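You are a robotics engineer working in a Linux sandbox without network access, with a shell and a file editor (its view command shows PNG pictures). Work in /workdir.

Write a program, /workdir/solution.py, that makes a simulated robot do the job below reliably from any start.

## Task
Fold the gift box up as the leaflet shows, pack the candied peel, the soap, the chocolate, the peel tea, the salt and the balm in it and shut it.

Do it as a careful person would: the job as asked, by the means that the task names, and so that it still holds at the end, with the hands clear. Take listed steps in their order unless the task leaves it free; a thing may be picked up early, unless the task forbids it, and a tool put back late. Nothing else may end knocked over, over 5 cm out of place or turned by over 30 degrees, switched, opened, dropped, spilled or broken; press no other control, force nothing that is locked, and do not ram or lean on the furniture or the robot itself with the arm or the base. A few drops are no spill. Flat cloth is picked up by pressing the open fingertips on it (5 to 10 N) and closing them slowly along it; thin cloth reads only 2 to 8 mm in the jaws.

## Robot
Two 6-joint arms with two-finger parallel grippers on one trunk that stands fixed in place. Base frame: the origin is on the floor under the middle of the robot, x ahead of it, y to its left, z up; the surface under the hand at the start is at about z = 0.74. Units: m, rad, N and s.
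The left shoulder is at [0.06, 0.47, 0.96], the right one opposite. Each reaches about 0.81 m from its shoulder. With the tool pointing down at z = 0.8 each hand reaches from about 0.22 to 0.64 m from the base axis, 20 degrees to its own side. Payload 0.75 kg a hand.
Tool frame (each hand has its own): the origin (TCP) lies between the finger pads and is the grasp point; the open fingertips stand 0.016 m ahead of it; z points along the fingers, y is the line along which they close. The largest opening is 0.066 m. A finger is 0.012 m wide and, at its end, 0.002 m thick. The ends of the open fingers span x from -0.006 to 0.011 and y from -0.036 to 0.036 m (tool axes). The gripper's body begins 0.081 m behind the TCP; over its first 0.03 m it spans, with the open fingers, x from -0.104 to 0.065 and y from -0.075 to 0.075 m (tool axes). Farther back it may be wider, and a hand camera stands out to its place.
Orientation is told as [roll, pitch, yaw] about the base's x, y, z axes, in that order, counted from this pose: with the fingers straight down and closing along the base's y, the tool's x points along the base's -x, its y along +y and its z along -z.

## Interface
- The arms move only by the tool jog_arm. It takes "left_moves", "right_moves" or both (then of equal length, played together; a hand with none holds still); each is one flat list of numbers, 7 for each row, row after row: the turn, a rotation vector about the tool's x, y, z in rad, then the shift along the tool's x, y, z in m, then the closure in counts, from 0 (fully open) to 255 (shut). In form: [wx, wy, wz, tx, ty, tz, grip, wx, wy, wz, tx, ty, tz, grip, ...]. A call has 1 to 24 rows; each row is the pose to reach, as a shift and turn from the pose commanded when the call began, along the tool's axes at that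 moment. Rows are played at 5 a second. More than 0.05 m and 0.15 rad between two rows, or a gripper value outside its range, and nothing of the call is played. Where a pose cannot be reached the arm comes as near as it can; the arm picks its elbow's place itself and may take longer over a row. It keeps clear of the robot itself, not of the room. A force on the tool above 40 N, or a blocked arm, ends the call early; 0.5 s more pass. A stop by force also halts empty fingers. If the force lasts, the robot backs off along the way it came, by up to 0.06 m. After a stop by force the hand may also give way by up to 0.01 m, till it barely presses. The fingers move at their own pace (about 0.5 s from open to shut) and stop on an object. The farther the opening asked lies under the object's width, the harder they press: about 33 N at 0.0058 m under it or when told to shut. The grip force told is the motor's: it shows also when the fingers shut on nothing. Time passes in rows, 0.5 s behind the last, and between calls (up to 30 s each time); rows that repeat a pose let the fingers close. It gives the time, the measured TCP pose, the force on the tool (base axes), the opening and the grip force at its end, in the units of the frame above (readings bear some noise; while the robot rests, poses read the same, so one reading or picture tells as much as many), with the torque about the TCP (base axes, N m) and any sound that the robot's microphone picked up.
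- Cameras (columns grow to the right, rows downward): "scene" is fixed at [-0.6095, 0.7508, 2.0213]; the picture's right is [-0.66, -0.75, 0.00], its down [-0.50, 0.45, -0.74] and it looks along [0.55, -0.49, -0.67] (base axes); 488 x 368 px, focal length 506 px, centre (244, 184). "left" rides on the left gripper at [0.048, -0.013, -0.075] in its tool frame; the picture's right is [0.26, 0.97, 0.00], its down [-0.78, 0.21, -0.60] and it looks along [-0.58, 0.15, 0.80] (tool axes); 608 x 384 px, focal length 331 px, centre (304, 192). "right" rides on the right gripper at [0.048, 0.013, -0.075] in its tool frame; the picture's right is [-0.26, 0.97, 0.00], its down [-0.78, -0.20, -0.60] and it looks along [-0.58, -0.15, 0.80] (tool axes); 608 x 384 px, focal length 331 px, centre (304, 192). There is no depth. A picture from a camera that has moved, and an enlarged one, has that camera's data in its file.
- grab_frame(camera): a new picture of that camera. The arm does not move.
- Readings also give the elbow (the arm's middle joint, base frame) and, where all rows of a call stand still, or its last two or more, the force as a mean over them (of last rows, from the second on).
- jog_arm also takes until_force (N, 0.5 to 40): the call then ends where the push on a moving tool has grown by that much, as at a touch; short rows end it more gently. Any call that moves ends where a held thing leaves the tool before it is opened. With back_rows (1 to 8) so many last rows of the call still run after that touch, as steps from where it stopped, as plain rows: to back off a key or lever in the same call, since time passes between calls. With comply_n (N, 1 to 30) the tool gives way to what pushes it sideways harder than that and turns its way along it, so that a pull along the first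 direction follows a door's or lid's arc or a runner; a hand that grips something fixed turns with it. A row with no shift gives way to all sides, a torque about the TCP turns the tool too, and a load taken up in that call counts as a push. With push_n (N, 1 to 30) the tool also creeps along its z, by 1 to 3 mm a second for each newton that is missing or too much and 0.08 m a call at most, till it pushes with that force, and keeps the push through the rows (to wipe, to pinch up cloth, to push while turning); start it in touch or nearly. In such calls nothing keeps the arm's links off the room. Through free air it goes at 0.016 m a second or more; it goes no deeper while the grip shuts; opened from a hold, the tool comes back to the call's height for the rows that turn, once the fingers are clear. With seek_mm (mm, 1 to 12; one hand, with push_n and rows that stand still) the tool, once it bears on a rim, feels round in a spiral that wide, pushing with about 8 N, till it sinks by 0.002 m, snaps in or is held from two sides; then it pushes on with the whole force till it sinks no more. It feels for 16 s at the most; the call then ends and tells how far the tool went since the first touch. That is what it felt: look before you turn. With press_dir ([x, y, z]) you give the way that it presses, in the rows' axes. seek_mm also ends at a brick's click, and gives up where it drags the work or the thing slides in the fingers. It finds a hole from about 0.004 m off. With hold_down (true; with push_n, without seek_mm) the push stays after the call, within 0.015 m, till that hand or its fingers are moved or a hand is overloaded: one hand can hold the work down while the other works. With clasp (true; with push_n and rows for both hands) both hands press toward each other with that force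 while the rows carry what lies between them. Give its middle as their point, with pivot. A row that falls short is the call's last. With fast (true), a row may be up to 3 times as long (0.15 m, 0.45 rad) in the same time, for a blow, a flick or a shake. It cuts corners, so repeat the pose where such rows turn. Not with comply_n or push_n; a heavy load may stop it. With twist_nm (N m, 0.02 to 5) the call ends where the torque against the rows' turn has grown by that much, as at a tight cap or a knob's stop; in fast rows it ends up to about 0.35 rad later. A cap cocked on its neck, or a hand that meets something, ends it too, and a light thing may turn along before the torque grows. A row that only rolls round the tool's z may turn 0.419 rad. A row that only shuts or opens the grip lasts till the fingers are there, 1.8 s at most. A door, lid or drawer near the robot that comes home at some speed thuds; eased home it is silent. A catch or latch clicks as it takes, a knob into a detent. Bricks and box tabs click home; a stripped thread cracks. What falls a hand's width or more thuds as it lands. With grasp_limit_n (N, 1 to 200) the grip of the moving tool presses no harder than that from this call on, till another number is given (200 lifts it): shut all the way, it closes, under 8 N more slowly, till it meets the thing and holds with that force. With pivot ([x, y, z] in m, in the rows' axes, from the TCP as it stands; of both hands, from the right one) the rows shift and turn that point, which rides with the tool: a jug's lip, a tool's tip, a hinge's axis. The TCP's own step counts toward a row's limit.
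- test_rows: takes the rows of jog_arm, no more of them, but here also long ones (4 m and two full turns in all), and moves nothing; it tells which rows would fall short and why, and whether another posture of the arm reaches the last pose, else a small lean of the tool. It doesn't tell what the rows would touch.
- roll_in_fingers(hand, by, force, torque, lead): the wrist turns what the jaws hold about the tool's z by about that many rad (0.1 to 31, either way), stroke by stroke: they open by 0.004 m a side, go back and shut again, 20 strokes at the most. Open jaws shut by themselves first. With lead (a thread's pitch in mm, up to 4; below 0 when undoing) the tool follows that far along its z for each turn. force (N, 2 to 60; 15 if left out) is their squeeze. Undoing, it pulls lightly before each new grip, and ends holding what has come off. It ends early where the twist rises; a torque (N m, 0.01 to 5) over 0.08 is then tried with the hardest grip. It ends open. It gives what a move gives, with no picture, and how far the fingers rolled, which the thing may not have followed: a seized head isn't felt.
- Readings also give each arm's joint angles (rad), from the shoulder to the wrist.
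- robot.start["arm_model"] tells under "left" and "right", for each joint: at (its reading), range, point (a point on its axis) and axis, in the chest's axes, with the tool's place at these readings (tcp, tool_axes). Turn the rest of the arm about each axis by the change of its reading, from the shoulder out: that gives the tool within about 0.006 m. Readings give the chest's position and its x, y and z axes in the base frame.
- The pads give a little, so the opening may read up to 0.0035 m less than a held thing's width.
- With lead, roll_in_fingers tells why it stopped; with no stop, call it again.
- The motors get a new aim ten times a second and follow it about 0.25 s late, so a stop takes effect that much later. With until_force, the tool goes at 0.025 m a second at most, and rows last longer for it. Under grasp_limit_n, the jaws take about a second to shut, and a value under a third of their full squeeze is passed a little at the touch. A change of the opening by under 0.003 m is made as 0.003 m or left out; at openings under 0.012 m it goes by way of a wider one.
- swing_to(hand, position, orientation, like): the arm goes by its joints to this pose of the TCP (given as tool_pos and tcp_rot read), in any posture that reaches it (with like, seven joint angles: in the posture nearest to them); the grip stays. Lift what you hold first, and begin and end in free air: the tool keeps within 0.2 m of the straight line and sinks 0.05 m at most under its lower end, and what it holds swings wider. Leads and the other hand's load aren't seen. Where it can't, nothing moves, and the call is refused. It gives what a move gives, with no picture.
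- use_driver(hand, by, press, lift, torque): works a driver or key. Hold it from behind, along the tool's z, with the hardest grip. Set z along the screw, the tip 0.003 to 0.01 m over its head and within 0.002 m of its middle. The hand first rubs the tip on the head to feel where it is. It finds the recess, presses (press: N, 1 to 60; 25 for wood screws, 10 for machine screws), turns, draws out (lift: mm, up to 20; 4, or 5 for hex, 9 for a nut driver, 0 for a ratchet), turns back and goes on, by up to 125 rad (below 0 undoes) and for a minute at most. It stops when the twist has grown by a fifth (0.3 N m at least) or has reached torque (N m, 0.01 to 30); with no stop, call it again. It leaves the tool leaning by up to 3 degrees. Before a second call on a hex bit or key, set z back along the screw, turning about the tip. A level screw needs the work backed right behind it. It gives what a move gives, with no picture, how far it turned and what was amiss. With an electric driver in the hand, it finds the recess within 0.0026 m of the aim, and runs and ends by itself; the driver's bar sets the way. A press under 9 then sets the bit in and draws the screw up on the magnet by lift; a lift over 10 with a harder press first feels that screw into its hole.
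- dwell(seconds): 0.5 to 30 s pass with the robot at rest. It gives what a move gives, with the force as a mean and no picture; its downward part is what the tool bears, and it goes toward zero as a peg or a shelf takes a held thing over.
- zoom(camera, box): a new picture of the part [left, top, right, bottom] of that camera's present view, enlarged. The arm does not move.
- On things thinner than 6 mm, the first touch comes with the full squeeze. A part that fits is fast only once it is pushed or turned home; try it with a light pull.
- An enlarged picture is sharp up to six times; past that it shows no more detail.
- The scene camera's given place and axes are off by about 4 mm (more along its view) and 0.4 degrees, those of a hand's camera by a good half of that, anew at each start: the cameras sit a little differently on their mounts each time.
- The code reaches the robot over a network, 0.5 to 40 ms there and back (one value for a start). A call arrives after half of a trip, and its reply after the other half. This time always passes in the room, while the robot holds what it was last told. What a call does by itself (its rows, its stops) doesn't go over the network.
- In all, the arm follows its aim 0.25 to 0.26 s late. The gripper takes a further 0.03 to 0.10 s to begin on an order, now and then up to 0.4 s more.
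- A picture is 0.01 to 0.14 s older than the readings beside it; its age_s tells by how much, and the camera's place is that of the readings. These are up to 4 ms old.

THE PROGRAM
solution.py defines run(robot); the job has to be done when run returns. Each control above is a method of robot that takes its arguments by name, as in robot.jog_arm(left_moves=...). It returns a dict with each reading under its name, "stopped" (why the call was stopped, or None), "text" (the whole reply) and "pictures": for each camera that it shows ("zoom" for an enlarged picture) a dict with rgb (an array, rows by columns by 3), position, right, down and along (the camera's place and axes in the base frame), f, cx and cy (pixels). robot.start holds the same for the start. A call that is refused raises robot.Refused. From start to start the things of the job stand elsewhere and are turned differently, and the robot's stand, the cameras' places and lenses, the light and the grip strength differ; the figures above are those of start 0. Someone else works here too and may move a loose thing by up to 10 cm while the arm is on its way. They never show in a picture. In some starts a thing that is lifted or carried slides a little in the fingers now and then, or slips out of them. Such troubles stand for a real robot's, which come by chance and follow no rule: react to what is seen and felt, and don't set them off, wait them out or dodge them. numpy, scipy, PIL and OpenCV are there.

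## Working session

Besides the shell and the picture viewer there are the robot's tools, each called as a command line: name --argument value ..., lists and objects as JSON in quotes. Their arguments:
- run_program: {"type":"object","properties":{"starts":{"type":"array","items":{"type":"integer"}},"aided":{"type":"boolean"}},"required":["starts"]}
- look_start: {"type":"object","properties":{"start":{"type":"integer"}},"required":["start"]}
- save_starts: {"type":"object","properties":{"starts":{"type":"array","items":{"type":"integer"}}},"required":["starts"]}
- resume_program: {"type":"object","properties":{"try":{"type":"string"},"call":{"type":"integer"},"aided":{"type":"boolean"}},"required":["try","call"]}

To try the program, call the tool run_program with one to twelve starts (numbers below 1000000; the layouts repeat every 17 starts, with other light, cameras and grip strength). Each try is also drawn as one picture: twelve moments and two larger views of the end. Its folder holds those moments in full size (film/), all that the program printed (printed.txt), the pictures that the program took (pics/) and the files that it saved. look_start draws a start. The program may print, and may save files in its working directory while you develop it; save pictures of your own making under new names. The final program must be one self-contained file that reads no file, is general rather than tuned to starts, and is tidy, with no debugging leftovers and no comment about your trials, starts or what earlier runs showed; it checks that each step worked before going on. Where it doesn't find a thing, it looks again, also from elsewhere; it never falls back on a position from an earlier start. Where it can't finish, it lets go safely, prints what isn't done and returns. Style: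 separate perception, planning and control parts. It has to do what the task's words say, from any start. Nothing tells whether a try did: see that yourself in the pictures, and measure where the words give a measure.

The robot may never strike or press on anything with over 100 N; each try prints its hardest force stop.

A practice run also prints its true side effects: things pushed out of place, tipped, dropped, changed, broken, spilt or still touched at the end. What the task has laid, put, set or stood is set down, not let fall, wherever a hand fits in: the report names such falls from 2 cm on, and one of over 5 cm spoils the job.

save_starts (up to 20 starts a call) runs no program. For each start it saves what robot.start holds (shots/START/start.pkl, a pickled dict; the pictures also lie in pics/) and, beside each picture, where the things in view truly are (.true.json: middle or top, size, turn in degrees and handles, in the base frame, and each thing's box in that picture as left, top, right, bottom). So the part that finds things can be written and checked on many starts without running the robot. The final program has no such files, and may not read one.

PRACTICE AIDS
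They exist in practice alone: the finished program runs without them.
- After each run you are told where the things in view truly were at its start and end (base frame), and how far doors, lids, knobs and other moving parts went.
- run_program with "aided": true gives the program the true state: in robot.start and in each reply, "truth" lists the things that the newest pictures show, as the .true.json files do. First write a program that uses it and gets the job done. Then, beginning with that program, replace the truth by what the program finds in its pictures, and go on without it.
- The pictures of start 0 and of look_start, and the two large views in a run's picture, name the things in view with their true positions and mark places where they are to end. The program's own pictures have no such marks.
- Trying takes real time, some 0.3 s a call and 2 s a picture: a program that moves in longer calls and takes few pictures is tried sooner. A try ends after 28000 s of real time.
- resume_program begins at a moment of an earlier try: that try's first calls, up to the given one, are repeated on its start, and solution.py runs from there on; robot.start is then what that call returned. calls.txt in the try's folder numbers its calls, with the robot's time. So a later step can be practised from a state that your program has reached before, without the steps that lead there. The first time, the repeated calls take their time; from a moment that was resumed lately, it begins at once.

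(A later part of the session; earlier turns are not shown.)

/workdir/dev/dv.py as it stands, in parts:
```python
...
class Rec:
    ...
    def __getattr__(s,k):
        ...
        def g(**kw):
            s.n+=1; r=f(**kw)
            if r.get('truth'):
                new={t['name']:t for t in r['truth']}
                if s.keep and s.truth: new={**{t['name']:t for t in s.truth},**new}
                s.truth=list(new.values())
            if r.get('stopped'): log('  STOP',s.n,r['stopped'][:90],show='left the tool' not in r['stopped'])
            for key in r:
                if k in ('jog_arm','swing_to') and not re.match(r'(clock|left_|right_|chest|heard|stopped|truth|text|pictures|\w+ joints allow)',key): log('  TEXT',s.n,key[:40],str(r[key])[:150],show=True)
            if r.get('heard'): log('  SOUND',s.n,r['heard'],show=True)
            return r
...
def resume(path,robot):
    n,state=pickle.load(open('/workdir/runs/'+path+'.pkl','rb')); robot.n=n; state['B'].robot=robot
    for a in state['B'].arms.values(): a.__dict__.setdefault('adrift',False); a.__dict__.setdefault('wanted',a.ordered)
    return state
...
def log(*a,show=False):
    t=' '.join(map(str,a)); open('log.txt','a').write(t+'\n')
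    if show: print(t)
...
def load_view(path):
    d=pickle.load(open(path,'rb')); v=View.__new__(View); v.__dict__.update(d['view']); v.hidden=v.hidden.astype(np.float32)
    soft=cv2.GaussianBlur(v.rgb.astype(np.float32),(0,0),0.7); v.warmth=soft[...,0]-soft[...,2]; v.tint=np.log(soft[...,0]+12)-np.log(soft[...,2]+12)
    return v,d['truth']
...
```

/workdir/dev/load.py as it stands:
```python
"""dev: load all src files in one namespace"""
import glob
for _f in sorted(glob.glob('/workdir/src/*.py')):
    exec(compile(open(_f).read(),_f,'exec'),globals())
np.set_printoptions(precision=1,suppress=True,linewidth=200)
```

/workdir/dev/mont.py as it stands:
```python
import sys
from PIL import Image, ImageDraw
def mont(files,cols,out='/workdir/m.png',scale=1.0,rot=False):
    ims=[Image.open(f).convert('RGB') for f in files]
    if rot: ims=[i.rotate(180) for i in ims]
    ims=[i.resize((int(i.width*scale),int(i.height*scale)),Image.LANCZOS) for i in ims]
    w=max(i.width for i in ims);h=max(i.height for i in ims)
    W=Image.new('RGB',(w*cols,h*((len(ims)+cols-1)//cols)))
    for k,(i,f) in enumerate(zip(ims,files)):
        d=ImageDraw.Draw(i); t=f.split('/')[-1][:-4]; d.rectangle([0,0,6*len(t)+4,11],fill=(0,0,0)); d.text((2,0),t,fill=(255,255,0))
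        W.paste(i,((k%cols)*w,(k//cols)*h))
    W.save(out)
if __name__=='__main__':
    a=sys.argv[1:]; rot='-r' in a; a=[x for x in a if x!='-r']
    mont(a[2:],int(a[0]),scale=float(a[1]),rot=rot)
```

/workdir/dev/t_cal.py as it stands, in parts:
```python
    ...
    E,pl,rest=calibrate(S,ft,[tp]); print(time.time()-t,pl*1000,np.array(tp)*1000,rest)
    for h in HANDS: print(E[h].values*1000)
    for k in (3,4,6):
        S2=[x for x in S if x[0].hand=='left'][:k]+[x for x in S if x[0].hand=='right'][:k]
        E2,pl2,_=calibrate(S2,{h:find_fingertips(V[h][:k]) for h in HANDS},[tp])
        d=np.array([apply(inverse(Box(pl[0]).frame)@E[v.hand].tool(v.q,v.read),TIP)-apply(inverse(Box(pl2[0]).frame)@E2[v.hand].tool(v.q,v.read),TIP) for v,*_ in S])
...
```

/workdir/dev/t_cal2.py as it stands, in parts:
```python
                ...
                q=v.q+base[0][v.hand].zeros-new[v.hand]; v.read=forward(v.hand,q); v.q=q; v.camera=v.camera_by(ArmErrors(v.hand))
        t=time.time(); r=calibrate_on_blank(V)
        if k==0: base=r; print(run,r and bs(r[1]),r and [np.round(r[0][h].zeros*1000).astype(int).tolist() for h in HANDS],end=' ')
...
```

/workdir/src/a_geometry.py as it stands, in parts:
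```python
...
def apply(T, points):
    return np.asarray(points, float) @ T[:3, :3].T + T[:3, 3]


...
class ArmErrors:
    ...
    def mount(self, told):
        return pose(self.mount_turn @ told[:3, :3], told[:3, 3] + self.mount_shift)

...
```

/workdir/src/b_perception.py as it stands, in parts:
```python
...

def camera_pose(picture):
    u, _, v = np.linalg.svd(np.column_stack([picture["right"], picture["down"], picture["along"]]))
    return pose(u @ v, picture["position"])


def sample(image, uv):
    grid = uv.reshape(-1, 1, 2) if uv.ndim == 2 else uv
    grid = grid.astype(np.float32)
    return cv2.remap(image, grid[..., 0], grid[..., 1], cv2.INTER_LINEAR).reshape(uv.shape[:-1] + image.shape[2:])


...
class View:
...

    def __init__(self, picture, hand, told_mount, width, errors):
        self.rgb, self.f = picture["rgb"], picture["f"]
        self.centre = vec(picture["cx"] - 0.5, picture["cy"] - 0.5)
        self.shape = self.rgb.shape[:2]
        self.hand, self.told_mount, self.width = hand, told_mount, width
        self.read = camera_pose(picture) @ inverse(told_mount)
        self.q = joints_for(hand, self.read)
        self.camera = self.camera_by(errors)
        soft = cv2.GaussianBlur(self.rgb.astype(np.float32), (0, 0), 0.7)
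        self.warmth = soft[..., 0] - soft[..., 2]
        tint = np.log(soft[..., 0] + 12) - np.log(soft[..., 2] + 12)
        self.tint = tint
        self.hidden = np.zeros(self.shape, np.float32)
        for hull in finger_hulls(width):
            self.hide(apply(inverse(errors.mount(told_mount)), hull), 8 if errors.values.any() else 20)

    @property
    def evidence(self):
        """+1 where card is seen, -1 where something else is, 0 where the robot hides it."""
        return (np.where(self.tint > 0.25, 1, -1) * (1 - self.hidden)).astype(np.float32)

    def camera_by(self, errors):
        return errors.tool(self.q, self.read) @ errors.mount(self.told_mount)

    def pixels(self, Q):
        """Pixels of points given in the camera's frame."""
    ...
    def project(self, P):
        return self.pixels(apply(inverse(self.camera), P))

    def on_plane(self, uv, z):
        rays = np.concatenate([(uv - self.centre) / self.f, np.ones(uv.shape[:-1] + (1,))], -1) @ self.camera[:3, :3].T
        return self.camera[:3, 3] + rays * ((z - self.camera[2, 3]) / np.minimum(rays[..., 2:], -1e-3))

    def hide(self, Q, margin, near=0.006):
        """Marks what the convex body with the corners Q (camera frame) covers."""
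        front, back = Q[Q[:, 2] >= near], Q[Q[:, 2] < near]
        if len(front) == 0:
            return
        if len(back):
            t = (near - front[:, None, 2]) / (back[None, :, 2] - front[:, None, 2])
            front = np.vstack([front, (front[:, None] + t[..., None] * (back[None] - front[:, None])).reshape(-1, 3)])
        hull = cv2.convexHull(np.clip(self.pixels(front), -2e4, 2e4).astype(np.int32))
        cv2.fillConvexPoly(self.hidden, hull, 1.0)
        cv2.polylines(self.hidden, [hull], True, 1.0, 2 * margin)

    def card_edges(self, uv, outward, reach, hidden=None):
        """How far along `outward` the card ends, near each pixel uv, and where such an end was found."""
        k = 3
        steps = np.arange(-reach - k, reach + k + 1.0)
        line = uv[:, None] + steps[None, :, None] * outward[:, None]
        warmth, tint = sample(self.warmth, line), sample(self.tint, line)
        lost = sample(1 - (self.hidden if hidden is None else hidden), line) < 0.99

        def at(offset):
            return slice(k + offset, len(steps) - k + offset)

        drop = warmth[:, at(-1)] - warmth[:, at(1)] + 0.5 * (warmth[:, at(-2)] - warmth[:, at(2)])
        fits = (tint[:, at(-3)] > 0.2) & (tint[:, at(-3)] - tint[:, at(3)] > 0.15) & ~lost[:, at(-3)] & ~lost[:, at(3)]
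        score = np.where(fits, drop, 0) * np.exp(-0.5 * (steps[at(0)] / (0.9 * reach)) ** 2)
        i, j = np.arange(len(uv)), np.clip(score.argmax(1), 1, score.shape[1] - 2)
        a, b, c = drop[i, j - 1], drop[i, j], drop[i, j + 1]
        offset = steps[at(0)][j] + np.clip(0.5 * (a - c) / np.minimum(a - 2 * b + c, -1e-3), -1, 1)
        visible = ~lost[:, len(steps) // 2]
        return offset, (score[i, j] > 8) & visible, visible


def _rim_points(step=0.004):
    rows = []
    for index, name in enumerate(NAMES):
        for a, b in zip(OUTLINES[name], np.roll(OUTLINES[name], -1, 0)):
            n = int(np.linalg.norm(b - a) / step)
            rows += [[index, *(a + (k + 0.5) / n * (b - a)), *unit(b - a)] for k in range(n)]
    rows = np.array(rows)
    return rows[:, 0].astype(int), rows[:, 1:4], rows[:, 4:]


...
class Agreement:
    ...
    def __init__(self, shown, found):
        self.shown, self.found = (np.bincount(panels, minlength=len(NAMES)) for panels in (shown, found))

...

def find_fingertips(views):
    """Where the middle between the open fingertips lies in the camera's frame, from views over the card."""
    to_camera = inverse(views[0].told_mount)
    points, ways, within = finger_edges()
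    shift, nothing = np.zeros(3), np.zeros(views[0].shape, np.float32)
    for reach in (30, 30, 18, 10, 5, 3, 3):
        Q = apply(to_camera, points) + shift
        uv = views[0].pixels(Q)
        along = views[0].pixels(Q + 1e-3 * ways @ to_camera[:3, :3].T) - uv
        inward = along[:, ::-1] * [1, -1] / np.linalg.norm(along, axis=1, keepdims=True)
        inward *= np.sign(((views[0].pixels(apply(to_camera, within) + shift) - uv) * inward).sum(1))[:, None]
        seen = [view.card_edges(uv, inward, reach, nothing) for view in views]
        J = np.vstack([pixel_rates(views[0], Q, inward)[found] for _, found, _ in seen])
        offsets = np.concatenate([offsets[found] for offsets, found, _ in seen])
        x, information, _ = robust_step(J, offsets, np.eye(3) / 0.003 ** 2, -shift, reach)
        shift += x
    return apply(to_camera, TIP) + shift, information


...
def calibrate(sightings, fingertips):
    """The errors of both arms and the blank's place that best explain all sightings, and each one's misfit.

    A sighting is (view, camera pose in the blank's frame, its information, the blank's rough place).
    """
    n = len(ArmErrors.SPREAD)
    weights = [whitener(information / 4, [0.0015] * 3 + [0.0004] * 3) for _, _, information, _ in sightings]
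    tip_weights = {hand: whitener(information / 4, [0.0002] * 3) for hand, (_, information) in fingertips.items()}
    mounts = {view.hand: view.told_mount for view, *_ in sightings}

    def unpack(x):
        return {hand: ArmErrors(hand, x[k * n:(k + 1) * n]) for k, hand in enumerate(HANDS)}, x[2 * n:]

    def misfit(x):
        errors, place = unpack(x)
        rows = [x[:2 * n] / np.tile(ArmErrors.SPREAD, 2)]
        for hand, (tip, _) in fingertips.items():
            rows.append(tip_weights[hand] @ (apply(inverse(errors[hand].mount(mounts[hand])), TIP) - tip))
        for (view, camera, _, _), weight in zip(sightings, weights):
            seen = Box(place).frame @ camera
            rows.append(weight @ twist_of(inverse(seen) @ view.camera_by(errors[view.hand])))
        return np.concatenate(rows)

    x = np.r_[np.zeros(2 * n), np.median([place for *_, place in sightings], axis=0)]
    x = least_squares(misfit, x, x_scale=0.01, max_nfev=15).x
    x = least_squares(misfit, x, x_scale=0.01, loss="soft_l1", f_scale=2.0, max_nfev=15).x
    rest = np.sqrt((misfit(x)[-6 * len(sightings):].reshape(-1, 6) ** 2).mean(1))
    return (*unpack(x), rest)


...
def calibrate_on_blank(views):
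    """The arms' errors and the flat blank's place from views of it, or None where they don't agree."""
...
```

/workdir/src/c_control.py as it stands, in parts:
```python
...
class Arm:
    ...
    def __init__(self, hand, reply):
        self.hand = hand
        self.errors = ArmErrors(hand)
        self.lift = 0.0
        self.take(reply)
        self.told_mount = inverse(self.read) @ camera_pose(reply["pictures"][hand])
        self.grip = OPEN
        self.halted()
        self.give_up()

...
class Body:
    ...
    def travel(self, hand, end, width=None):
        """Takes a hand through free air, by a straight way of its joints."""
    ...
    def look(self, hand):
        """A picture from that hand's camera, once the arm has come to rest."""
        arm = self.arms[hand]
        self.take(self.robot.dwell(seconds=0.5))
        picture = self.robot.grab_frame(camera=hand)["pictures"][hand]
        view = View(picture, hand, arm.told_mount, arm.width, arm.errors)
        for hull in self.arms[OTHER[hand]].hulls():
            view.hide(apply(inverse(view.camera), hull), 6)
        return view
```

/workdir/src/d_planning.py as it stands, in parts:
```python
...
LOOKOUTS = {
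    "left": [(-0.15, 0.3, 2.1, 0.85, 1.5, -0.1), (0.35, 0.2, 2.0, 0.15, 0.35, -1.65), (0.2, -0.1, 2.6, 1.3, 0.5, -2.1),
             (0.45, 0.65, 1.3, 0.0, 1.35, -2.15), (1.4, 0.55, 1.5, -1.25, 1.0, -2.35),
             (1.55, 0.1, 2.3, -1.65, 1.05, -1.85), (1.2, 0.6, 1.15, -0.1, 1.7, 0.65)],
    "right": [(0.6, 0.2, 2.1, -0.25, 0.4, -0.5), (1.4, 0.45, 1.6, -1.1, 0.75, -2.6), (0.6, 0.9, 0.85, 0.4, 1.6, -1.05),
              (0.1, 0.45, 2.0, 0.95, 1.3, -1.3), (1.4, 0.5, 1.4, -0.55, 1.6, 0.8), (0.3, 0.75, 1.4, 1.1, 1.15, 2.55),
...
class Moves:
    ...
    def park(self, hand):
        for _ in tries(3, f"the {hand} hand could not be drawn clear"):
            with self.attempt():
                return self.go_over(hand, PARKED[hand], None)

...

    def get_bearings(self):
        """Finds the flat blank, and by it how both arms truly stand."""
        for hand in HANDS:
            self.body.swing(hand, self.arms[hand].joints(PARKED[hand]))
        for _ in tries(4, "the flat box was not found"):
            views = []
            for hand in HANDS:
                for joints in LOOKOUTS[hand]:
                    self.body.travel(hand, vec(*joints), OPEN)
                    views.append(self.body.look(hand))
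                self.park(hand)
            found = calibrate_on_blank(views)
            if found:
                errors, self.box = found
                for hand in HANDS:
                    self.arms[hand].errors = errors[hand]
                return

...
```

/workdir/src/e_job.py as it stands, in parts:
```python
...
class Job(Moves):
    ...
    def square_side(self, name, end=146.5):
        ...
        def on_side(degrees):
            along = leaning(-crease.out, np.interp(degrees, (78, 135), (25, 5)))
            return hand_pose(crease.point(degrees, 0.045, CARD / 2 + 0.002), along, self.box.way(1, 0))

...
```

```bash
cd /workdir && python3 - <<'E'
p='/workdir/src/b_perception.py'; s=open(p).read()
s=s.replace("def __init__(self, picture, hand, told_mount, width, errors):","def __init__(self, picture, hand, told_mount, width, errors, cast=0.0):")
s=s.replace('''        soft = cv2.GaussianBlur(self.rgb.astype(np.float32), (0, 0), 0.7)
        self.warmth = soft[..., 0] - soft[..., 2]
        tint = np.log(soft[..., 0] + 12) - np.log(soft[..., 2] + 12)
        self.tint = tint
''','''        self.balance(cast)
''')
s=s.replace('''    @property
    def evidence(self):''','''    def balance(self, cast):
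        """Works out by how much red outweighs blue, as a difference and as a ratio, without the camera's cast."""
        soft = cv2.GaussianBlur(self.rgb.astype(np.float32), (0, 0), 0.7)
        red, blue = soft[..., 0], soft[..., 2] * np.float32(np.exp(cast))
        self.cast, self.warmth, self.tint = cast, red - blue, np.log((red + 12) / (blue + 12))

    @property
    def evidence(self):''')
s=s.replace("np.where(self.tint > 0.25, 1, -1)","np.where(self.tint > 0.6 * CARD_TINT, 1, -1)")
s=s.replace("        fits = (tint[:, at(-3)] > 0.2) & (tint[:, at(-3)] - tint[:, at(3)] > 0.15) & ~lost[:, at(-3)] & ~lost[:, at(3)]\n",
"        fits = ((tint[:, at(-3)] > 0.55 * CARD_TINT) & (tint[:, at(-3)] - tint[:, at(3)] > 0.15)\n                & ~lost[:, at(-3)] & ~lost[:, at(3)])\n")
s=s.replace('''def camera_pose(picture):''','''CARD_TINT = 0.38


def camera_pose(picture):''',1)
s=s.replace('''def _rim_points(''','''def colour_cast(views):
    """A camera's colour cast, from views of the table with the card on it."""
    spots = np.array([(x, y, TABLE) for x in np.arange(0.28, 0.58, 0.005) for y in np.arange(-0.3, 0.5, 0.005)])
    tints = []
    for view in views:
        uv = view.project(spots)
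        tints += list(sample(view.tint, uv)[sample(1 - view.hidden, uv) > 0.99] + view.cast)
    tints = np.array(tints)
    return np.median(tints[tints >= np.percentile(tints, (10, 90)).mean()]) - CARD_TINT


def _rim_points(''',1)
i=s.index("    def on_plane"); j=s.index("    def hide(")
s=s[:i]+s[j:]
s=s.replace('''def find_fingertips(views):
    """Where the middle between the open fingertips lies in the camera's frame, from views over the card."""''','''def find_fingertips(views):
    """The camera's mount as told, the middle between the open fingertips as that camera sees it, and how surely."""''')
s=s.replace("    return apply(to_camera, TIP) + shift, information","    return views[0].told_mount, apply(to_camera, TIP) + shift, information")
s=s.replace("for hand, (_, information) in fingertips.items()}\n    mounts = {view.hand: view.told_mount for view, *_ in sightings}\n","for hand, (*_, information) in fingertips.items()}\n")
s=s.replace("for hand, (tip, _) in fingertips.items():","for hand, (mount, tip, _) in fingertips.items():").replace("mount(mounts[hand])","mount(mount)")
open(p,'w').write(s)
p='/workdir/src/c_control.py'; s=open(p).read()
s=s.replace("        self.lift = 0.0\n","        self.lift = self.cast = 0.0\n").replace("arm.width, arm.errors)","arm.width, arm.errors, arm.cast)")
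open(p,'w').write(s)
p='/workdir/src/d_planning.py'; s=open(p).read()
s=s.replace('''            views = []
            for hand in HANDS:
                for joints in LOOKOUTS[hand]:
                    self.body.travel(hand, vec(*joints), OPEN)
                    views.append(self.body.look(hand))
                self.park(hand)
            found = calibrate_on_blank(views)
''','''            found = calibrate_on_blank([view for hand in HANDS for view in self.look_round(hand)])
''')
s=s.replace('''    def get_bearings(self):''','''    def look_round(self, hand):
        """Views of the table in very different postures of that arm; they also tell its camera's colour cast."""
        arm, views = self.arms[hand], []
        for joints in LOOKOUTS[hand]:
            self.body.travel(hand, vec(*joints), OPEN)
            views.append(self.body.look(hand))
        self.park(hand)
        arm.cast = colour_cast(views)
        for view in views:
            view.balance(arm.cast)
        return views

    def get_bearings(self):''')
open(p,'w').write(s)
p='/workdir/src/e_job.py'; s=open(p).read()
s=s.replace("np.interp(degrees, (78, 135), (25, 5))","np.interp(degrees, (78, 135), (14, 5))")
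open(p,'w').write(s)
p='/workdir/dev/dv.py'; s=open(p).read()
s=s.replace("a.__dict__.setdefault('adrift',False);","a.__dict__.setdefault('adrift',False); a.__dict__.setdefault('cast',0.0);")
s=s.replace("soft=cv2.GaussianBlur(v.rgb.astype(np.float32),(0,0),0.7); v.warmth=soft[...,0]-soft[...,2]; v.tint=np.log(soft[...,0]+12)-np.log(soft[...,2]+12)","v.balance(getattr(v,'cast',0.0))")
open(p,'w').write(s)
p='/workdir/dev/t_cal2.py'; s=open(p).read()
s=s.replace("        t=time.time(); r=","        for h in HANDS:\n            W=[v for v in V if v.hand==h]; c=colour_cast(W); [v.balance(c) for v in W]\n            if k<2: print(f'c{c:.2f}',end=' ')\n        t=time.time(); r=")
open(p,'w').write(s)
E
cd /tmp && (python3 /workdir/dev/t_cal2.py 1 5 086_start6 086_start0 075_start15 > /tmp/o1 2>&1 & python3 /workdir/dev/t_cal2.py 2 5 086_start12 086_start8 075_start3 > /tmp/o2 2>&1; wait; cat /tmp/o1 /tmp/o2 | tail -30); cd /workdir; cat > dev/fl.sh <<'E'
#!/bin/bash
# flat-panel history of runs matching $1
for d in /workdir/runs/$1*; do echo -n "$(basename $d): "; python3 - $d <<'P'
import re,sys
S={'left side':'LS','right side':'RS','inner wall':'IW','left lid wing':'LW','right lid wing':'RW','lid flap':'FLAP'}; last=None; f=''
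for l in open(sys.argv[1]+'/log.txt'):
    if ' level ' in l: f='f'+re.search(r'level (\S+)',l)[1]
    if 'paused' in l: f+='+' if int(re.search(r'sq=(-?\d+)',l)[1])>2 else 'x'
    if ' held ' in l and 'back' in l: f+='+' if int(re.search(r'sq=(-?\d+)',l)[1])>2 else 'x'
    if 'MISSED' in l: f+='M'
    m=re.search(r'\] ([a-z ]+) force (\d+): (.*)\|(.*)',l)
    if m:
        n=S[m[1]]; g=lambda t:(re.search(r'\b'+n+r'=(\S+)',t) or [0,'-'])[1]
        print(('\n   '+n if n!=last else '')+f' {f}F{m[2]}:{g(m[3])}/{g(m[4])}',end=''); last=n; f=''
print()
P
done
E
chmod +x dev/fl.sh; dev/fl.sh 086
```

```text
c-0.12 c-0.05 086_start6 (463.8,40.8,2.2)  [[4, -1, -10, 12, -10, 40], [2, 3, 7, -26, -2, 42]] 5s; c-0.12 c-0.05 0.2/2 5s; 0.2/1 5s; 1.2/1 4s; 0.5/2 5s; 0.3/2 4s; 
c-0.06 c-0.12 086_start0 (384.1,50.4,4.3)  [[-1, 4, 1, 39, 4, -42], [-1, 2, 4, -13, 38, 50]] 6s; c-0.06 c-0.11 0.3/1 6s; 1.1/1 6s; 1.2/1 6s; 0.2/1 6s; 1.0/2 6s; 
c-0.04 c-0.07 075_start15 (412.5,55.1,-33.8)  [[-20, -8, 3, 37, 1, 31], [-2, 1, 3, 25, -45, -9]] 6s; c-0.03 c-0.07 1.6/2 6s; 1.5/1 6s; 0.5/1 6s; 0.9/2 6s; 1.1/2 6s; 
c0.06 c0.03 086_start12 (415.6,49.2,33.8)  [[4, -6, -3, -7, 22, -35], [-18, 0, 2, 58, 37, -42]] 6s; c0.06 c0.03 0.5/3 6s; 1.6/2 6s; 0.3/2 6s; 0.7/1 6s; 0.2/2 6s; 
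c-0.12 c-0.07 086_start8 (418.3,59.9,24.3)  [[-1, 10, 5, 26, -14, 38], [9, -1, 12, -51, 7, 88]] 6s; c-0.12 c-0.07 0.1/1 6s; 1.3/1 6s; 0.2/3 6s; 1.2/1 6s; 0.1/2 6s; 
c-0.03 c0.12 075_start3 (422.2,75.3,-19.3)  [[32, 0, 1, -86, -22, 17], [7, 4, -6, -41, 9, -66]] 5s; c-0.03 c0.12 1.6/1 5s; 0.7/1 5s; 0.3/2 5s; 0.7/1 5s; 0.9/2 5s; 
086_start0: 
   LS f-1.9++F15:21/22.4 +F15:42/40.2 +F15:80/79.1
   RS f-1.9+xF17:6/6.4 f-2.2++F17:21/26.3 xF17:41/38.4 +F17:47/45.3 +F17:79/78.7
086_start12: 
   LS f-1.9xxF15:-/- f-1.9++F17:21/22 +F17:41/40.5 xF17:76/75.3
   RS f-1.9+xF17:10/10.4 xF17:29/24.6 +F17:36/34.1 +F17:41/40.4 +F17:78/78.7
086_start6: 
086_start8: 
   LS f-1.9++F15:20/21.1 +F15:38/36.8 xF15:74/72.2 +F15:82/80.9
   RS f-2.2+xF17:7/7.2 f-2.9++F17:28/25.9 +F17:43/41.1 +F17:78/78.8
```

run_program --starts '[6,8]' --aided true

```text
start 6: the program ran to its end; ended at 1731 s after 1109 calls; force stops 0; side effects: none; picture: runs/087_start6/film.png
truly, at the start (base frame, m): gift box middle [0.462, 0.044, 0.741], turned 3.0 degrees; candied peel middle [0.327, -0.249, 0.749], turned -100.0 degrees; gift box inside top [0.462, 0.046, 0.743], turned 3.0 degrees; soap middle [0.422, -0.281, 0.749], turned -116.0 degrees; chocolate middle [0.522, -0.21, 0.748], turned -70.0 degrees; peel tea middle [0.313, -0.406, 0.749], turned -65.0 degrees; salt middle [0.478, -0.36, 0.749], turned -120.0 degrees; balm middle [0.564, -0.335, 0.748], turned -72.0 degrees; gift box left side middle [0.338, 0.039, 0.741], turned to 0.0 degrees (shut 90.0, open 0.0); gift box left front ear middle [0.343, -0.069, 0.741], turned to -0.0 degrees (shut 90.0, open 0.0); gift box left back ear middle [0.333, 0.146, 0.741], turned to 0.0 degrees (shut 90.0, open 0.0);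 gift box front wall middle [0.467, -0.065, 0.741], turned to -0.0 degrees (shut 90.0, open 0.0); gift box wall top middle [0.468, -0.096, 0.741], turned to -0.0 degrees (shut 90.0, open 0.0); gift box back wall middle [0.457, 0.154, 0.741], turned to -0.0 degrees (shut 90.0, open 0.0); gift box inner wall middle [0.47, -0.126, 0.741], turned to -0.0 degrees (shut 90.0, open 0.0); gift box left lid wing middle [0.339, 0.256, 0.741], turned to 0.0 degrees (shut 90.0, open 0.0)
truly, at the end (base frame, m): gift box middle [0.358, -0.02, 0.741], turned 1.0 degrees; candied peel middle [0.414, -0.046, 0.752], turned -177.0 degrees; gift box inside top [0.358, -0.019, 0.743], turned 1.0 degrees; soap middle [0.301, -0.049, 0.752], turned -177.0 degrees; chocolate middle [0.359, 0.014, 0.751], turned -179.0 degrees; peel tea middle [0.414, 0.011, 0.752], turned -17.0 degrees; salt middle [0.301, 0.007, 0.752], turned -133.0 degrees; balm middle [0.36, -0.043, 0.751], turned -117.0 degrees; gift box wall top middle [0.359, -0.099, 0.797], turned to 80.1 degrees (shut 90.0, open 0.0); gift box front wall middle [0.359, -0.102, 0.769], turned to 89.6 degrees (shut 90.0, open 0.0); gift box inner wall middle [0.358, -0.095, 0.771], turned to 99.1 degrees (shut 90.0, open 0.0); gift box back wall middle [0.357, 0.062, 0.769], turned to 87.8 degrees (shut 90.0, open 0.0); gift box left back ear middle [0.289, 0.057, 0.769], turned to 89.5 degrees (shut 90.0, open 0.0); gift box right back ear middle [0.424, 0.059, 0.769], turned to 89.5 degrees (shut 90.0, open 0.0); gift box lid middle [0.357, -0.013, 0.794], turned to 93.7 degrees (shut 90.0, open 0.0); gift box left side middle [0.261, -0.021, 0.769], turned to 89.5 degrees (shut 90.0, open 0.0)
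truly, parts that move: gift box left side turns from 90 (shut) to 0 (open) degrees: 0 at the start, 0 to 147.3 on the way, 89.5 at the end; gift box left front ear turns from 90 (shut) to 0 (open) degrees: -0 at the start, -26.7 to 154.7 on the way, 89.6 at the end; gift box left back ear turns from 90 (shut) to 0 (open) degrees: 0 at the start, -27 to 154.7 on the way, 89.5 at the end; gift box front wall turns from 90 (shut) to 0 (open) degrees: -0 at the start, -1.5 to 90.5 on the way, 89.6 at the end; gift box wall top turns from 90 (shut) to 0 (open) degrees: -0 at the start, -0.2 to 81.9 on the way, 80.1 at the end; gift box back wall turns from 90 (shut) to 0 (open) degrees: -0 at the start, -0.7 to 90.5 on the way, 87.8 at the end; gift box inner wall turns from 90 (shut) to 0 (open) degrees: -0 at the start, -0 to 135.3 on the way, 99.1 at the end; gift box left lid wing turns from 90 (shut) to 0 (open) degrees: 0 at the start, 0 to 155.5 on the way, 91.3 at the end
CKPT get_bearings 50 box [0.462, 0.044, 0.741] y3 t0 
CKPT fold_sides 342 box [0.37, 0.212, 0.742] y5 t0 RS=75.9 LS=79.4 RBE=-0.9 RW=1.3
CKPT square_sides 400 box [0.364, 0.213, 0.742] y1 t0 RS=90 LS=87.8 LBE=-12 RFE=-19.8 LFE=-11.8
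CKPT fold_ears 488 box [0.357, 0.214, 0.742] y3 t0 RS=89.1 LS=88.5 RBE=86.9 LBE=86.5 RFE=87.1 LFE=86.4 FW=-0.9
  SOUND 616 click, click
CKPT fold_front 628 box [0.353, 0.035, 0.742] y7 t0 RBE=86.9 LBE=86.5 WT=80.3 RW=1.2
CKPT crease_lid 827 box [0.426, 0.036, 0.742] y6 t0 RBE=87 LBE=86.5 LFE=89.6 RW=94 LW=91.5 FLAP=57
[890] POOR FIT 0.62 (358.5,-20.2,0.5) RS=89 LS=89 RBE=91 LBE=87 RFE=90 LFE=90 FW=90 WT=79 IW=101 BW=42 LID=11 RW=94 LW=92 FLAP=58
CKPT raise_back_wall 893 box [0.357, -0.016, 0.741] y1 t0 LFE=89.6 WT=80.2 IW=99 BW=42.8 LID=11.1 RW=93.9 LW=91.5 FLAP=57.4
[1066] POOR FIT 0.61 (357.1,-20.3,-0.2) RS=89 LS=89 RBE=92 LBE=87 RFE=90 LFE=90 FW=90 WT=79 IW=101 BW=43 LID=7 RW=93 LW=93 FLAP=59
CKPT pack 1069 box [0.355, -0.016, 0.741] y0 t0 LS=89.5 RFE=89.6 LFE=89.6 FW=89.6 WT=80.1 IW=99 LID=10.8 FLAP=57.4
CKPT shut 1109 box [0.358, -0.02, 0.741] y1 t0 LBE=89.5 RFE=89.6 LFE=89.6 FW=89.6 WT=80.1 IW=99.1 BW=87.8 FLAP=86.1

start 8: the program ran to its end; ended at 2050 s after 1434 calls; force stops 1, the hardest at 40 N; side effects: none; picture: runs/087_start8/film.png
truly, at the start (base frame, m): gift box middle [0.42, 0.064, 0.741], turned 25.0 degrees; candied peel middle [0.322, -0.166, 0.749], turned -49.0 degrees; gift box inside top [0.419, 0.066, 0.743], turned 25.0 degrees; soap middle [0.422, -0.227, 0.749], turned -117.0 degrees; chocolate middle [0.535, -0.246, 0.748], turned -99.0 degrees; peel tea middle [0.304, -0.289, 0.749], turned -80.0 degrees; salt middle [0.431, -0.378, 0.749], turned -131.0 degrees; balm middle [0.665, -0.231, 0.748], turned -74.0 degrees; gift box left side middle [0.307, 0.013, 0.741], turned to 0.0 degrees (shut 90.0, open 0.0); gift box left back ear middle [0.262, 0.11, 0.741], turned to 0.0 degrees (shut 90.0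, open 0.0); gift box left front ear middle [0.352, -0.085, 0.741], turned to -0.0 degrees (shut 90.0, open 0.0); gift box back wall middle [0.374, 0.164, 0.741], turned to -0.0 degrees (shut 90.0, open 0.0); gift box front wall middle [0.465, -0.035, 0.741], turned to -0.0 degrees (shut 90.0, open 0.0); gift box wall top middle [0.478, -0.063, 0.741], turned to -0.0 degrees (shut 90.0, open 0.0); gift box inner wall middle [0.491, -0.09, 0.741], turned to -0.0 degrees (shut 90.0, open 0.0); gift box right side middle [0.532, 0.116, 0.741], turned to 0.0 degrees (shut 90.0, open 0.0)
truly, at the end (base frame, m): gift box middle [0.361, -0.015, 0.741], turned 1.0 degrees; candied peel middle [0.323, -0.169, 0.749], turned -49.0 degrees; gift box inside top [0.361, -0.013, 0.743], turned 1.0 degrees; soap middle [0.422, -0.227, 0.749], turned -117.0 degrees; chocolate middle [0.535, -0.246, 0.748], turned -99.0 degrees; peel tea middle [0.304, -0.289, 0.749], turned -80.0 degrees; salt middle [0.431, -0.378, 0.749], turned -131.0 degrees; balm middle [0.665, -0.231, 0.748], turned -74.0 degrees; gift box lid flap middle [0.357, 0.193, 0.921], turned to 58.5 degrees (shut 90.0, open 0.0); gift box wall top middle [0.363, -0.093, 0.797], turned to 79.7 degrees (shut 90.0, open 0.0); gift box lid middle [0.358, 0.154, 0.839], turned to 9.9 degrees (shut 90.0, open 0.0); gift box front wall middle [0.363, -0.097, 0.769], turned to 89.6 degrees (shut 90.0, open 0.0); gift box inner wall middle [0.363, -0.089, 0.771], turned to 99.5 degrees (shut 90.0, open 0.0); gift box left lid wing middle [0.266, 0.138, 0.855], turned to 87.6 degrees (shut 90.0, open 0.0); gift box right side middle [0.458, -0.013, 0.769], turned to 88.8 degrees (shut 90.0, open 0.0); gift box right lid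 wing middle [0.449, 0.141, 0.855], turned to 93.1 degrees (shut 90.0, open 0.0)
truly, parts that move: gift box left side turns from 90 (shut) to 0 (open) degrees: 0 at the start, 0 to 147.3 on the way, 88.8 at the end; gift box left back ear turns from 90 (shut) to 0 (open) degrees: 0 at the start, -27.1 to 155.6 on the way, 90.1 at the end; gift box left front ear turns from 90 (shut) to 0 (open) degrees: -0 at the start, -26.8 to 155.4 on the way, 89.6 at the end; gift box back wall turns from 90 (shut) to 0 (open) degrees: -0 at the start, -0.6 to 90.5 on the way, 42.4 at the end; gift box front wall turns from 90 (shut) to 0 (open) degrees: -0 at the start, -3.2 to 90.6 on the way, 89.6 at the end; gift box wall top turns from 90 (shut) to 0 (open) degrees: -0 at the start, -0.2 to 81.4 on the way, 79.7 at the end; gift box inner wall turns from 90 (shut) to 0 (open) degrees: -0 at the start, -0 to 131.3 on the way, 99.5 at the end; gift box right side turns from 90 (shut) to 0 (open) degrees: 0 at the start, 0 to 152.8 on the way, 88.8 at the end
t at 40 N
  TEXT 1282 stops so far 1, the hardest at 40 N
  TEXT 1285 stops so far 1, the hardest at 40 N
  TEXT 1288 stops so far 1, the hardest at 40 N
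  TEXT 1291 stops so far 1, the hardest at 40 N
  TEXT 1294 stops so far 1, the hardest at 40 N
  TEXT 1297 stops so far 1, the hardest at 40 N
  TEXT 1300 stops so far 1, the hardest at 40 N
  TEXT 1303 stops so far 1, the hardest at 40 N
  TEXT 1306 stops so far 1, the hardest at 40 N
  TEXT 1309 stops so far 1, the hardest at 40 N
  TEXT 1312 stops so far 1, the hardest at 40 N
  TEXT 1315 stops so far 1, the hardest at 40 N
  TEXT 1318 stops so far 1, the hardest at 40 N
  TEXT 1321 stops so far 1, the hardest at 40 N
  TEXT 1324 stops so far 1, the hardest at 40 N
  TEXT 1327 stops so far 1, the hardest at 40 N
  TEXT 1330 stops so far 1, the hardest at 40 N
  TEXT 1333 stops so far 1, the hardest at 40 N
  TEXT 1336 stops so far 1, the hardest at 40 N
  TEXT 1339 stops so far 1, the hardest at 40 N
  TEXT 1342 stops so far 1, the hardest at 40 N
  TEXT 1345 stops so far 1, the hardest at 40 N
  TEXT 1348 stops so far 1, the hardest at 40 N
  TEXT 1351 stops so far 1, the hardest at 40 N
  TEXT 1354 stops so far 1, the hardest at 40 N
  TEXT 1357 stops so far 1, the hardest at 40 N
  TEXT 1360 stops so far 1, the hardest at 40 N
  TEXT 1363 stops so far 1, the hardest at 40 N
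  TEXT 1366 stops so far 1, the hardest at 40 N
  TEXT 1369 stops so far 1, the hardest at 40 N
  TEXT 1372 stops so far 1, the hardest at 40 N
  TEXT 1375 stops so far 1, the hardest at 40 N
  TEXT 1378 stops so far 1, the hardest at 40 N
  TEXT 1381 stops so far 1, the hardest at 40 N
  TEXT 1384 stops so far 1, the hardest at 40 N
  TEXT 1387 stops so far 1, the hardest at 40 N
  TEXT 1390 stops so far 1, the hardest at 40 N
  TEXT 1393 stops so far 1, the hardest at 40 N
  TEXT 1396 stops so far 1, the hardest at 40 N
  TEXT 1399 stops so far 1, the hardest at 40 N
  TEXT 1402 stops so far 1, the hardest at 40 N
  TEXT 1405 stops so far 1, the hardest at 40 N
  TEXT 1408 stops so far 1, the hardest at 40 N
  TEXT 1411 stops so far 1, the hardest at 40 N
  TEXT 1414 stops so far 1, the hardest at 40 N
  TEXT 1417 stops so far 1, the hardest at 40 N
  TEXT 1420 stops so far 1, the hardest at 40 N
  TEXT 1423 stops so far 1, the hardest at 40 N
  TEXT 1426 stops so far 1, the hardest at 40 N
  TEXT 1429 stops so far 1, the hardest at 40 N
  TEXT 1432 stops so far 1, the hardest at 40 N
FAILED 1434 not all gifts could be packed
```

```bash
cd /workdir && sed -i 's/(clock|left_|right_|chest|heard|stopped|/(clock|left_|right_|chest|heard|stopped|stops so|/' dev/dv.py; dev/fl.sh 087; grep -v "stops so far" runs/087_start8/log.txt > /tmp/l.txt; grep -E "STOP|MISS|TEXT" /tmp/l.txt | cut -c1-150 | head; sed -n '/CKPT raise_back/,$p' /tmp/l.txt | cut -c1-130 | head -8; ls runs/087_start8/pics | grep png | tail -130 | head -12 | tr '\n' ' '
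```

```text
087_start6: 
   LS f-1.5+xF15:15/16.3 +F15:35/35 xF15:61/58.7 +F15:82/80.5
   RS f-1.9+xF17:6/7.2 f-1.9+xF17:23/21.9 +F17:40/36.1 xF17:8/12.1 +F19:22/25.7 +F19:49/45.4 xF19:76/75.9
   IW f-1.9++F21:18/17.4 +F21:34/34.1 xF21:57/55.5
   LW f-2.9++F14:22/26.9 xF14:47/44.9 +F14:93/91.7
   RW f-1.9+xF17:16/18.1 +F17:45/43.3 +F17:94/94
   FLAP f-3.3++F16:26/25.3 xF16:57/57
087_start8: 
   LS f-1.5xxF15:-/- f-1.5xxF17:3/3.5 f-1.5++F19:23/24 +F19:44/41.8 +F19:81/79.4
   RS f-2.2+xF17:9/9.1 f-1.9++F17:29/26.8 +F17:39/37.7 xF17:77/77.9
   IW f-2.6++F21:19/19 +F21:35/34.8 xF21:57/56.2
   LW f-1.9+xF14:13/8.7 +F14:37/35.6 +F14:89/88
   RW f-1.9+xF17:9/6.2 f-1.9+xF17:20/20.1 xF17:33/32.6 xF17:76/75.3 +F17:93/93.2
   FLAP f-1.5+xF16:9/8 MF16:9/8 f-2.2++F13:33/31.6 xF13:62/58.2
  STOP 554 stopped in row 8 (right hand): the held thing left the tool; the commanded pose is now the
  STOP 718 stopped in row 17 (left hand): the held thing left the tool; the commanded pose is now the
  STOP 752 stopped in row 8 (left hand): the held thing left the tool; the commanded pose is now the 
  STOP 819 stopped in row 1 (left hand): the force on the tool passed its limit at 40 N (the readings
[820] MISSED the left hand met something: (409.0,15.1,13.3) RS=89 LS=89 RBE=90 LBE=87 RFE=90 LFE=90 FW=90 WT=79 IW=101 RW=94 LW=89 FLAP=9 sh=0.98 | bo
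CKPT raise_back_wall 929 box [0.361, -0.015, 0.741] y1 t0 LFE=89.6 WT=79.7 IW=99.5 BW=42.4 LID=9.9 RW=93.1 LW=87.6 FLAP=58.5
[933] packed []: (359.2,-19.9,0.8) RS=89 LS=89 RBE=91 LBE=87 RFE=90 LFE=90 FW=90 WT=79 IW=101 BW=44 LID=8 RW=95 LW=88 FLAP=61 sh=0
[954] packed []: (359.2,-19.9,0.8) RS=89 LS=89 RBE=92 LBE=87 RFE=90 LFE=90 FW=90 WT=79 IW=101 BW=44 LID=8 RW=94 LW=88 FLAP=61 sh=0
[975] packed []: (358.9,-20.0,0.8) RS=89 LS=89 RBE=92 LBE=87 RFE=90 LFE=90 FW=90 WT=79 IW=101 BW=44 LID=8 RW=94 LW=88 FLAP=61 sh=0
[996] packed []: (359.1,-19.7,0.8) RS=89 LS=89 RBE=93 LBE=87 RFE=90 LFE=90 FW=90 WT=79 IW=101 BW=44 LID=8 RW=94 LW=88 FLAP=61 sh=0
[1017] packed []: (359.2,-19.9,0.8) RS=89 LS=89 RBE=93 LBE=87 RFE=90 LFE=90 FW=90 WT=79 IW=101 BW=44 LID=8 RW=94 LW=88 FLAP=61 sh=
[1038] packed []: (359.1,-19.9,0.8) RS=89 LS=89 RBE=93 LBE=87 RFE=90 LFE=90 FW=90 WT=79 IW=101 BW=44 LID=8 RW=94 LW=88 FLAP=61 sh=
[1059] packed []: (359.3,-19.8,0.8) RS=89 LS=89 RBE=93 LBE=87 RFE=90 LFE=90 FW=90 WT=79 IW=101 BW=44 LID=8 RW=94 LW=88 FLAP=61 sh=
1234_right.png 1237_right.png 1240_right.png 1243_right.png 1246_right.png 1249_right.png 1253_right.png 1256_right.png 1259_right.png 1262_right.png 1265_right.png 1268_right.png 
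```

```bash
cd /workdir && python3 dev/mont.py -r 3 0.7 runs/087_start8/pics/{933,936,939,942,948,951}_right.png
```

```text
Traceback (most recent call last):
  File "/workdir/dev/mont.py", line 15, in <module>
    mont(a[2:],int(a[0]),scale=float(a[1]),rot=rot)
    ~~~~^^^^^^^^^^^^^^^^^^^^^^^^^^^^^^^^^^^^^^^^^^^
  File "/workdir/dev/mont.py", line 4, in mont
    ims=[Image.open(f).convert('RGB') for f in files]
         ~~~~~~~~~~^^^
FileNotFoundError: [Errno 2] No such file or directory: 'runs/087_start8/pics/933_right.png'
```

View /workdir/m.png

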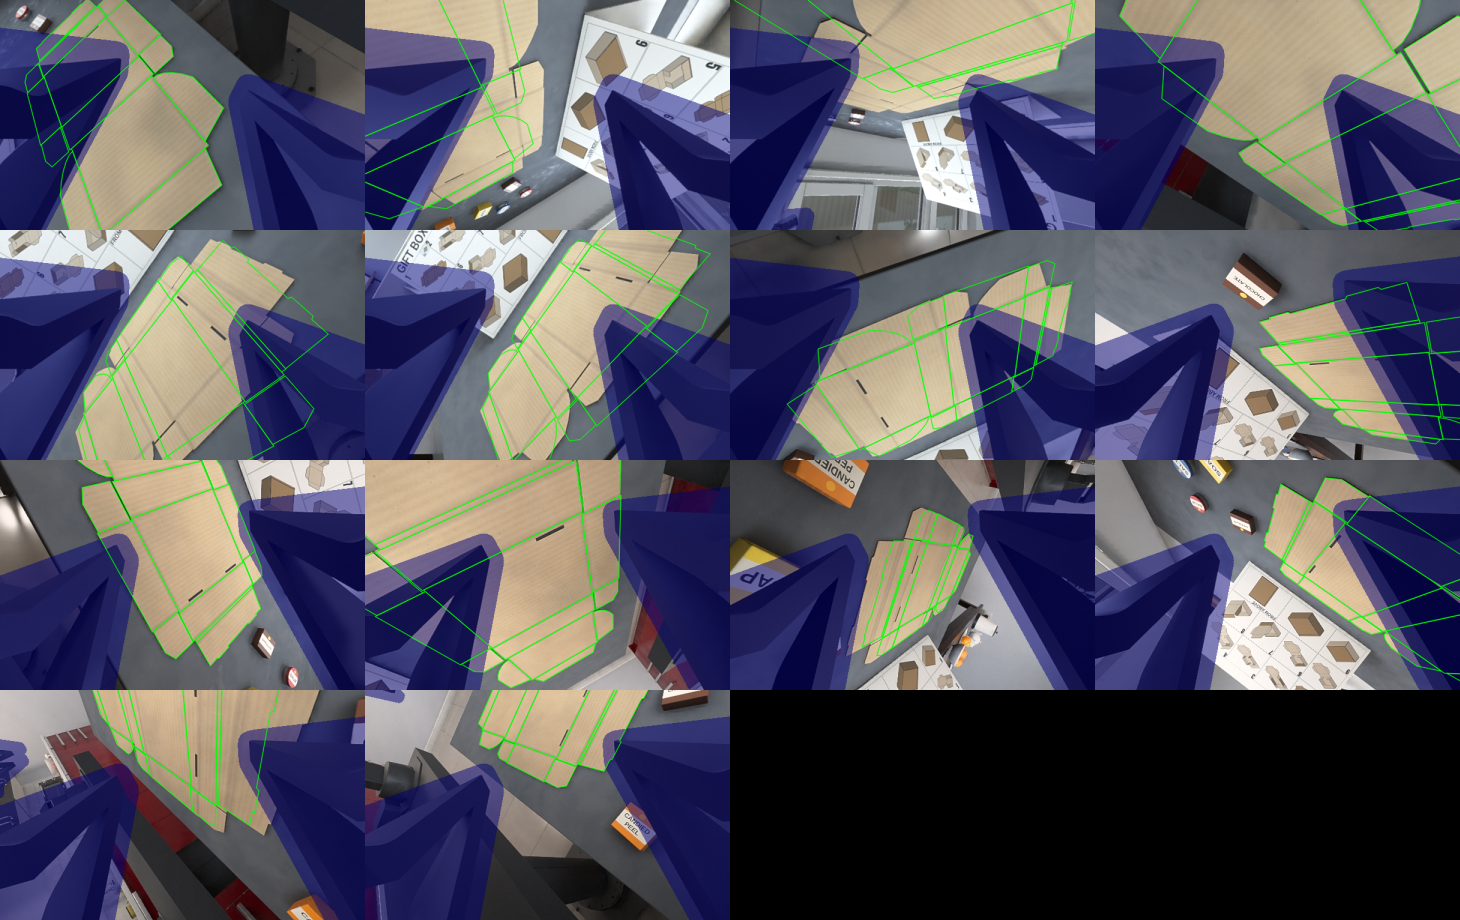

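```bash
cd /workdir && ls && ls runs | tail -5 && ls runs/087_start8 | head -30 && ls runs/087_start8/pics | tail -40 && wc -l src/*.py
```

```text
dev
m.png
m_scene.png
pics
runs
shots
solution.py
src
src_v1
src_v2
src_v3
start0
086_start12
086_start6
086_start8
087_start6
087_start8
calls.txt
crease_lid.pkl
film
film.png
fold_ears.pkl
fold_front.pkl
fold_sides.pkl
get_bearings.pkl
log.txt
ov0065.png
ov0093.png
ov0122.png
ov0151.png
ov0167.png
ov0188.png
ov0206.png
ov0236.png
ov0267.png
ov0282.png
ov0303.png
ov0318.png
ov0342.png
ov0362.png
ov0390.png
ov0413.png
ov0432.png
ov0456.png
ov0486.png
ov0500.png
ov0515.png
600_right.json
600_right.png
620_left.json
620_left.png
643_right.json
643_right.png
659_left.json
659_left.png
690_left.json
690_left.png
712_left.json
712_left.png
730_left.json
730_left.png
757_left.json
757_left.png
787_left.json
787_left.png
802_left.json
802_left.png
822_left.json
822_left.png
838_left.json
838_left.png
872_left.json
872_left.png
888_left.json
888_left.png
918_left.json
918_left.png
935_left.json
935_left.png
950_left.json
950_left.png
991_right.json
991_right.png
994_right.json
994_right.png
998_right.json
998_right.png
  388 src/a_geometry.py
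  431 src/b_perception.py
  252 src/c_control.py
  339 src/d_planning.py
  547 src/e_job.py
 1957 total
```

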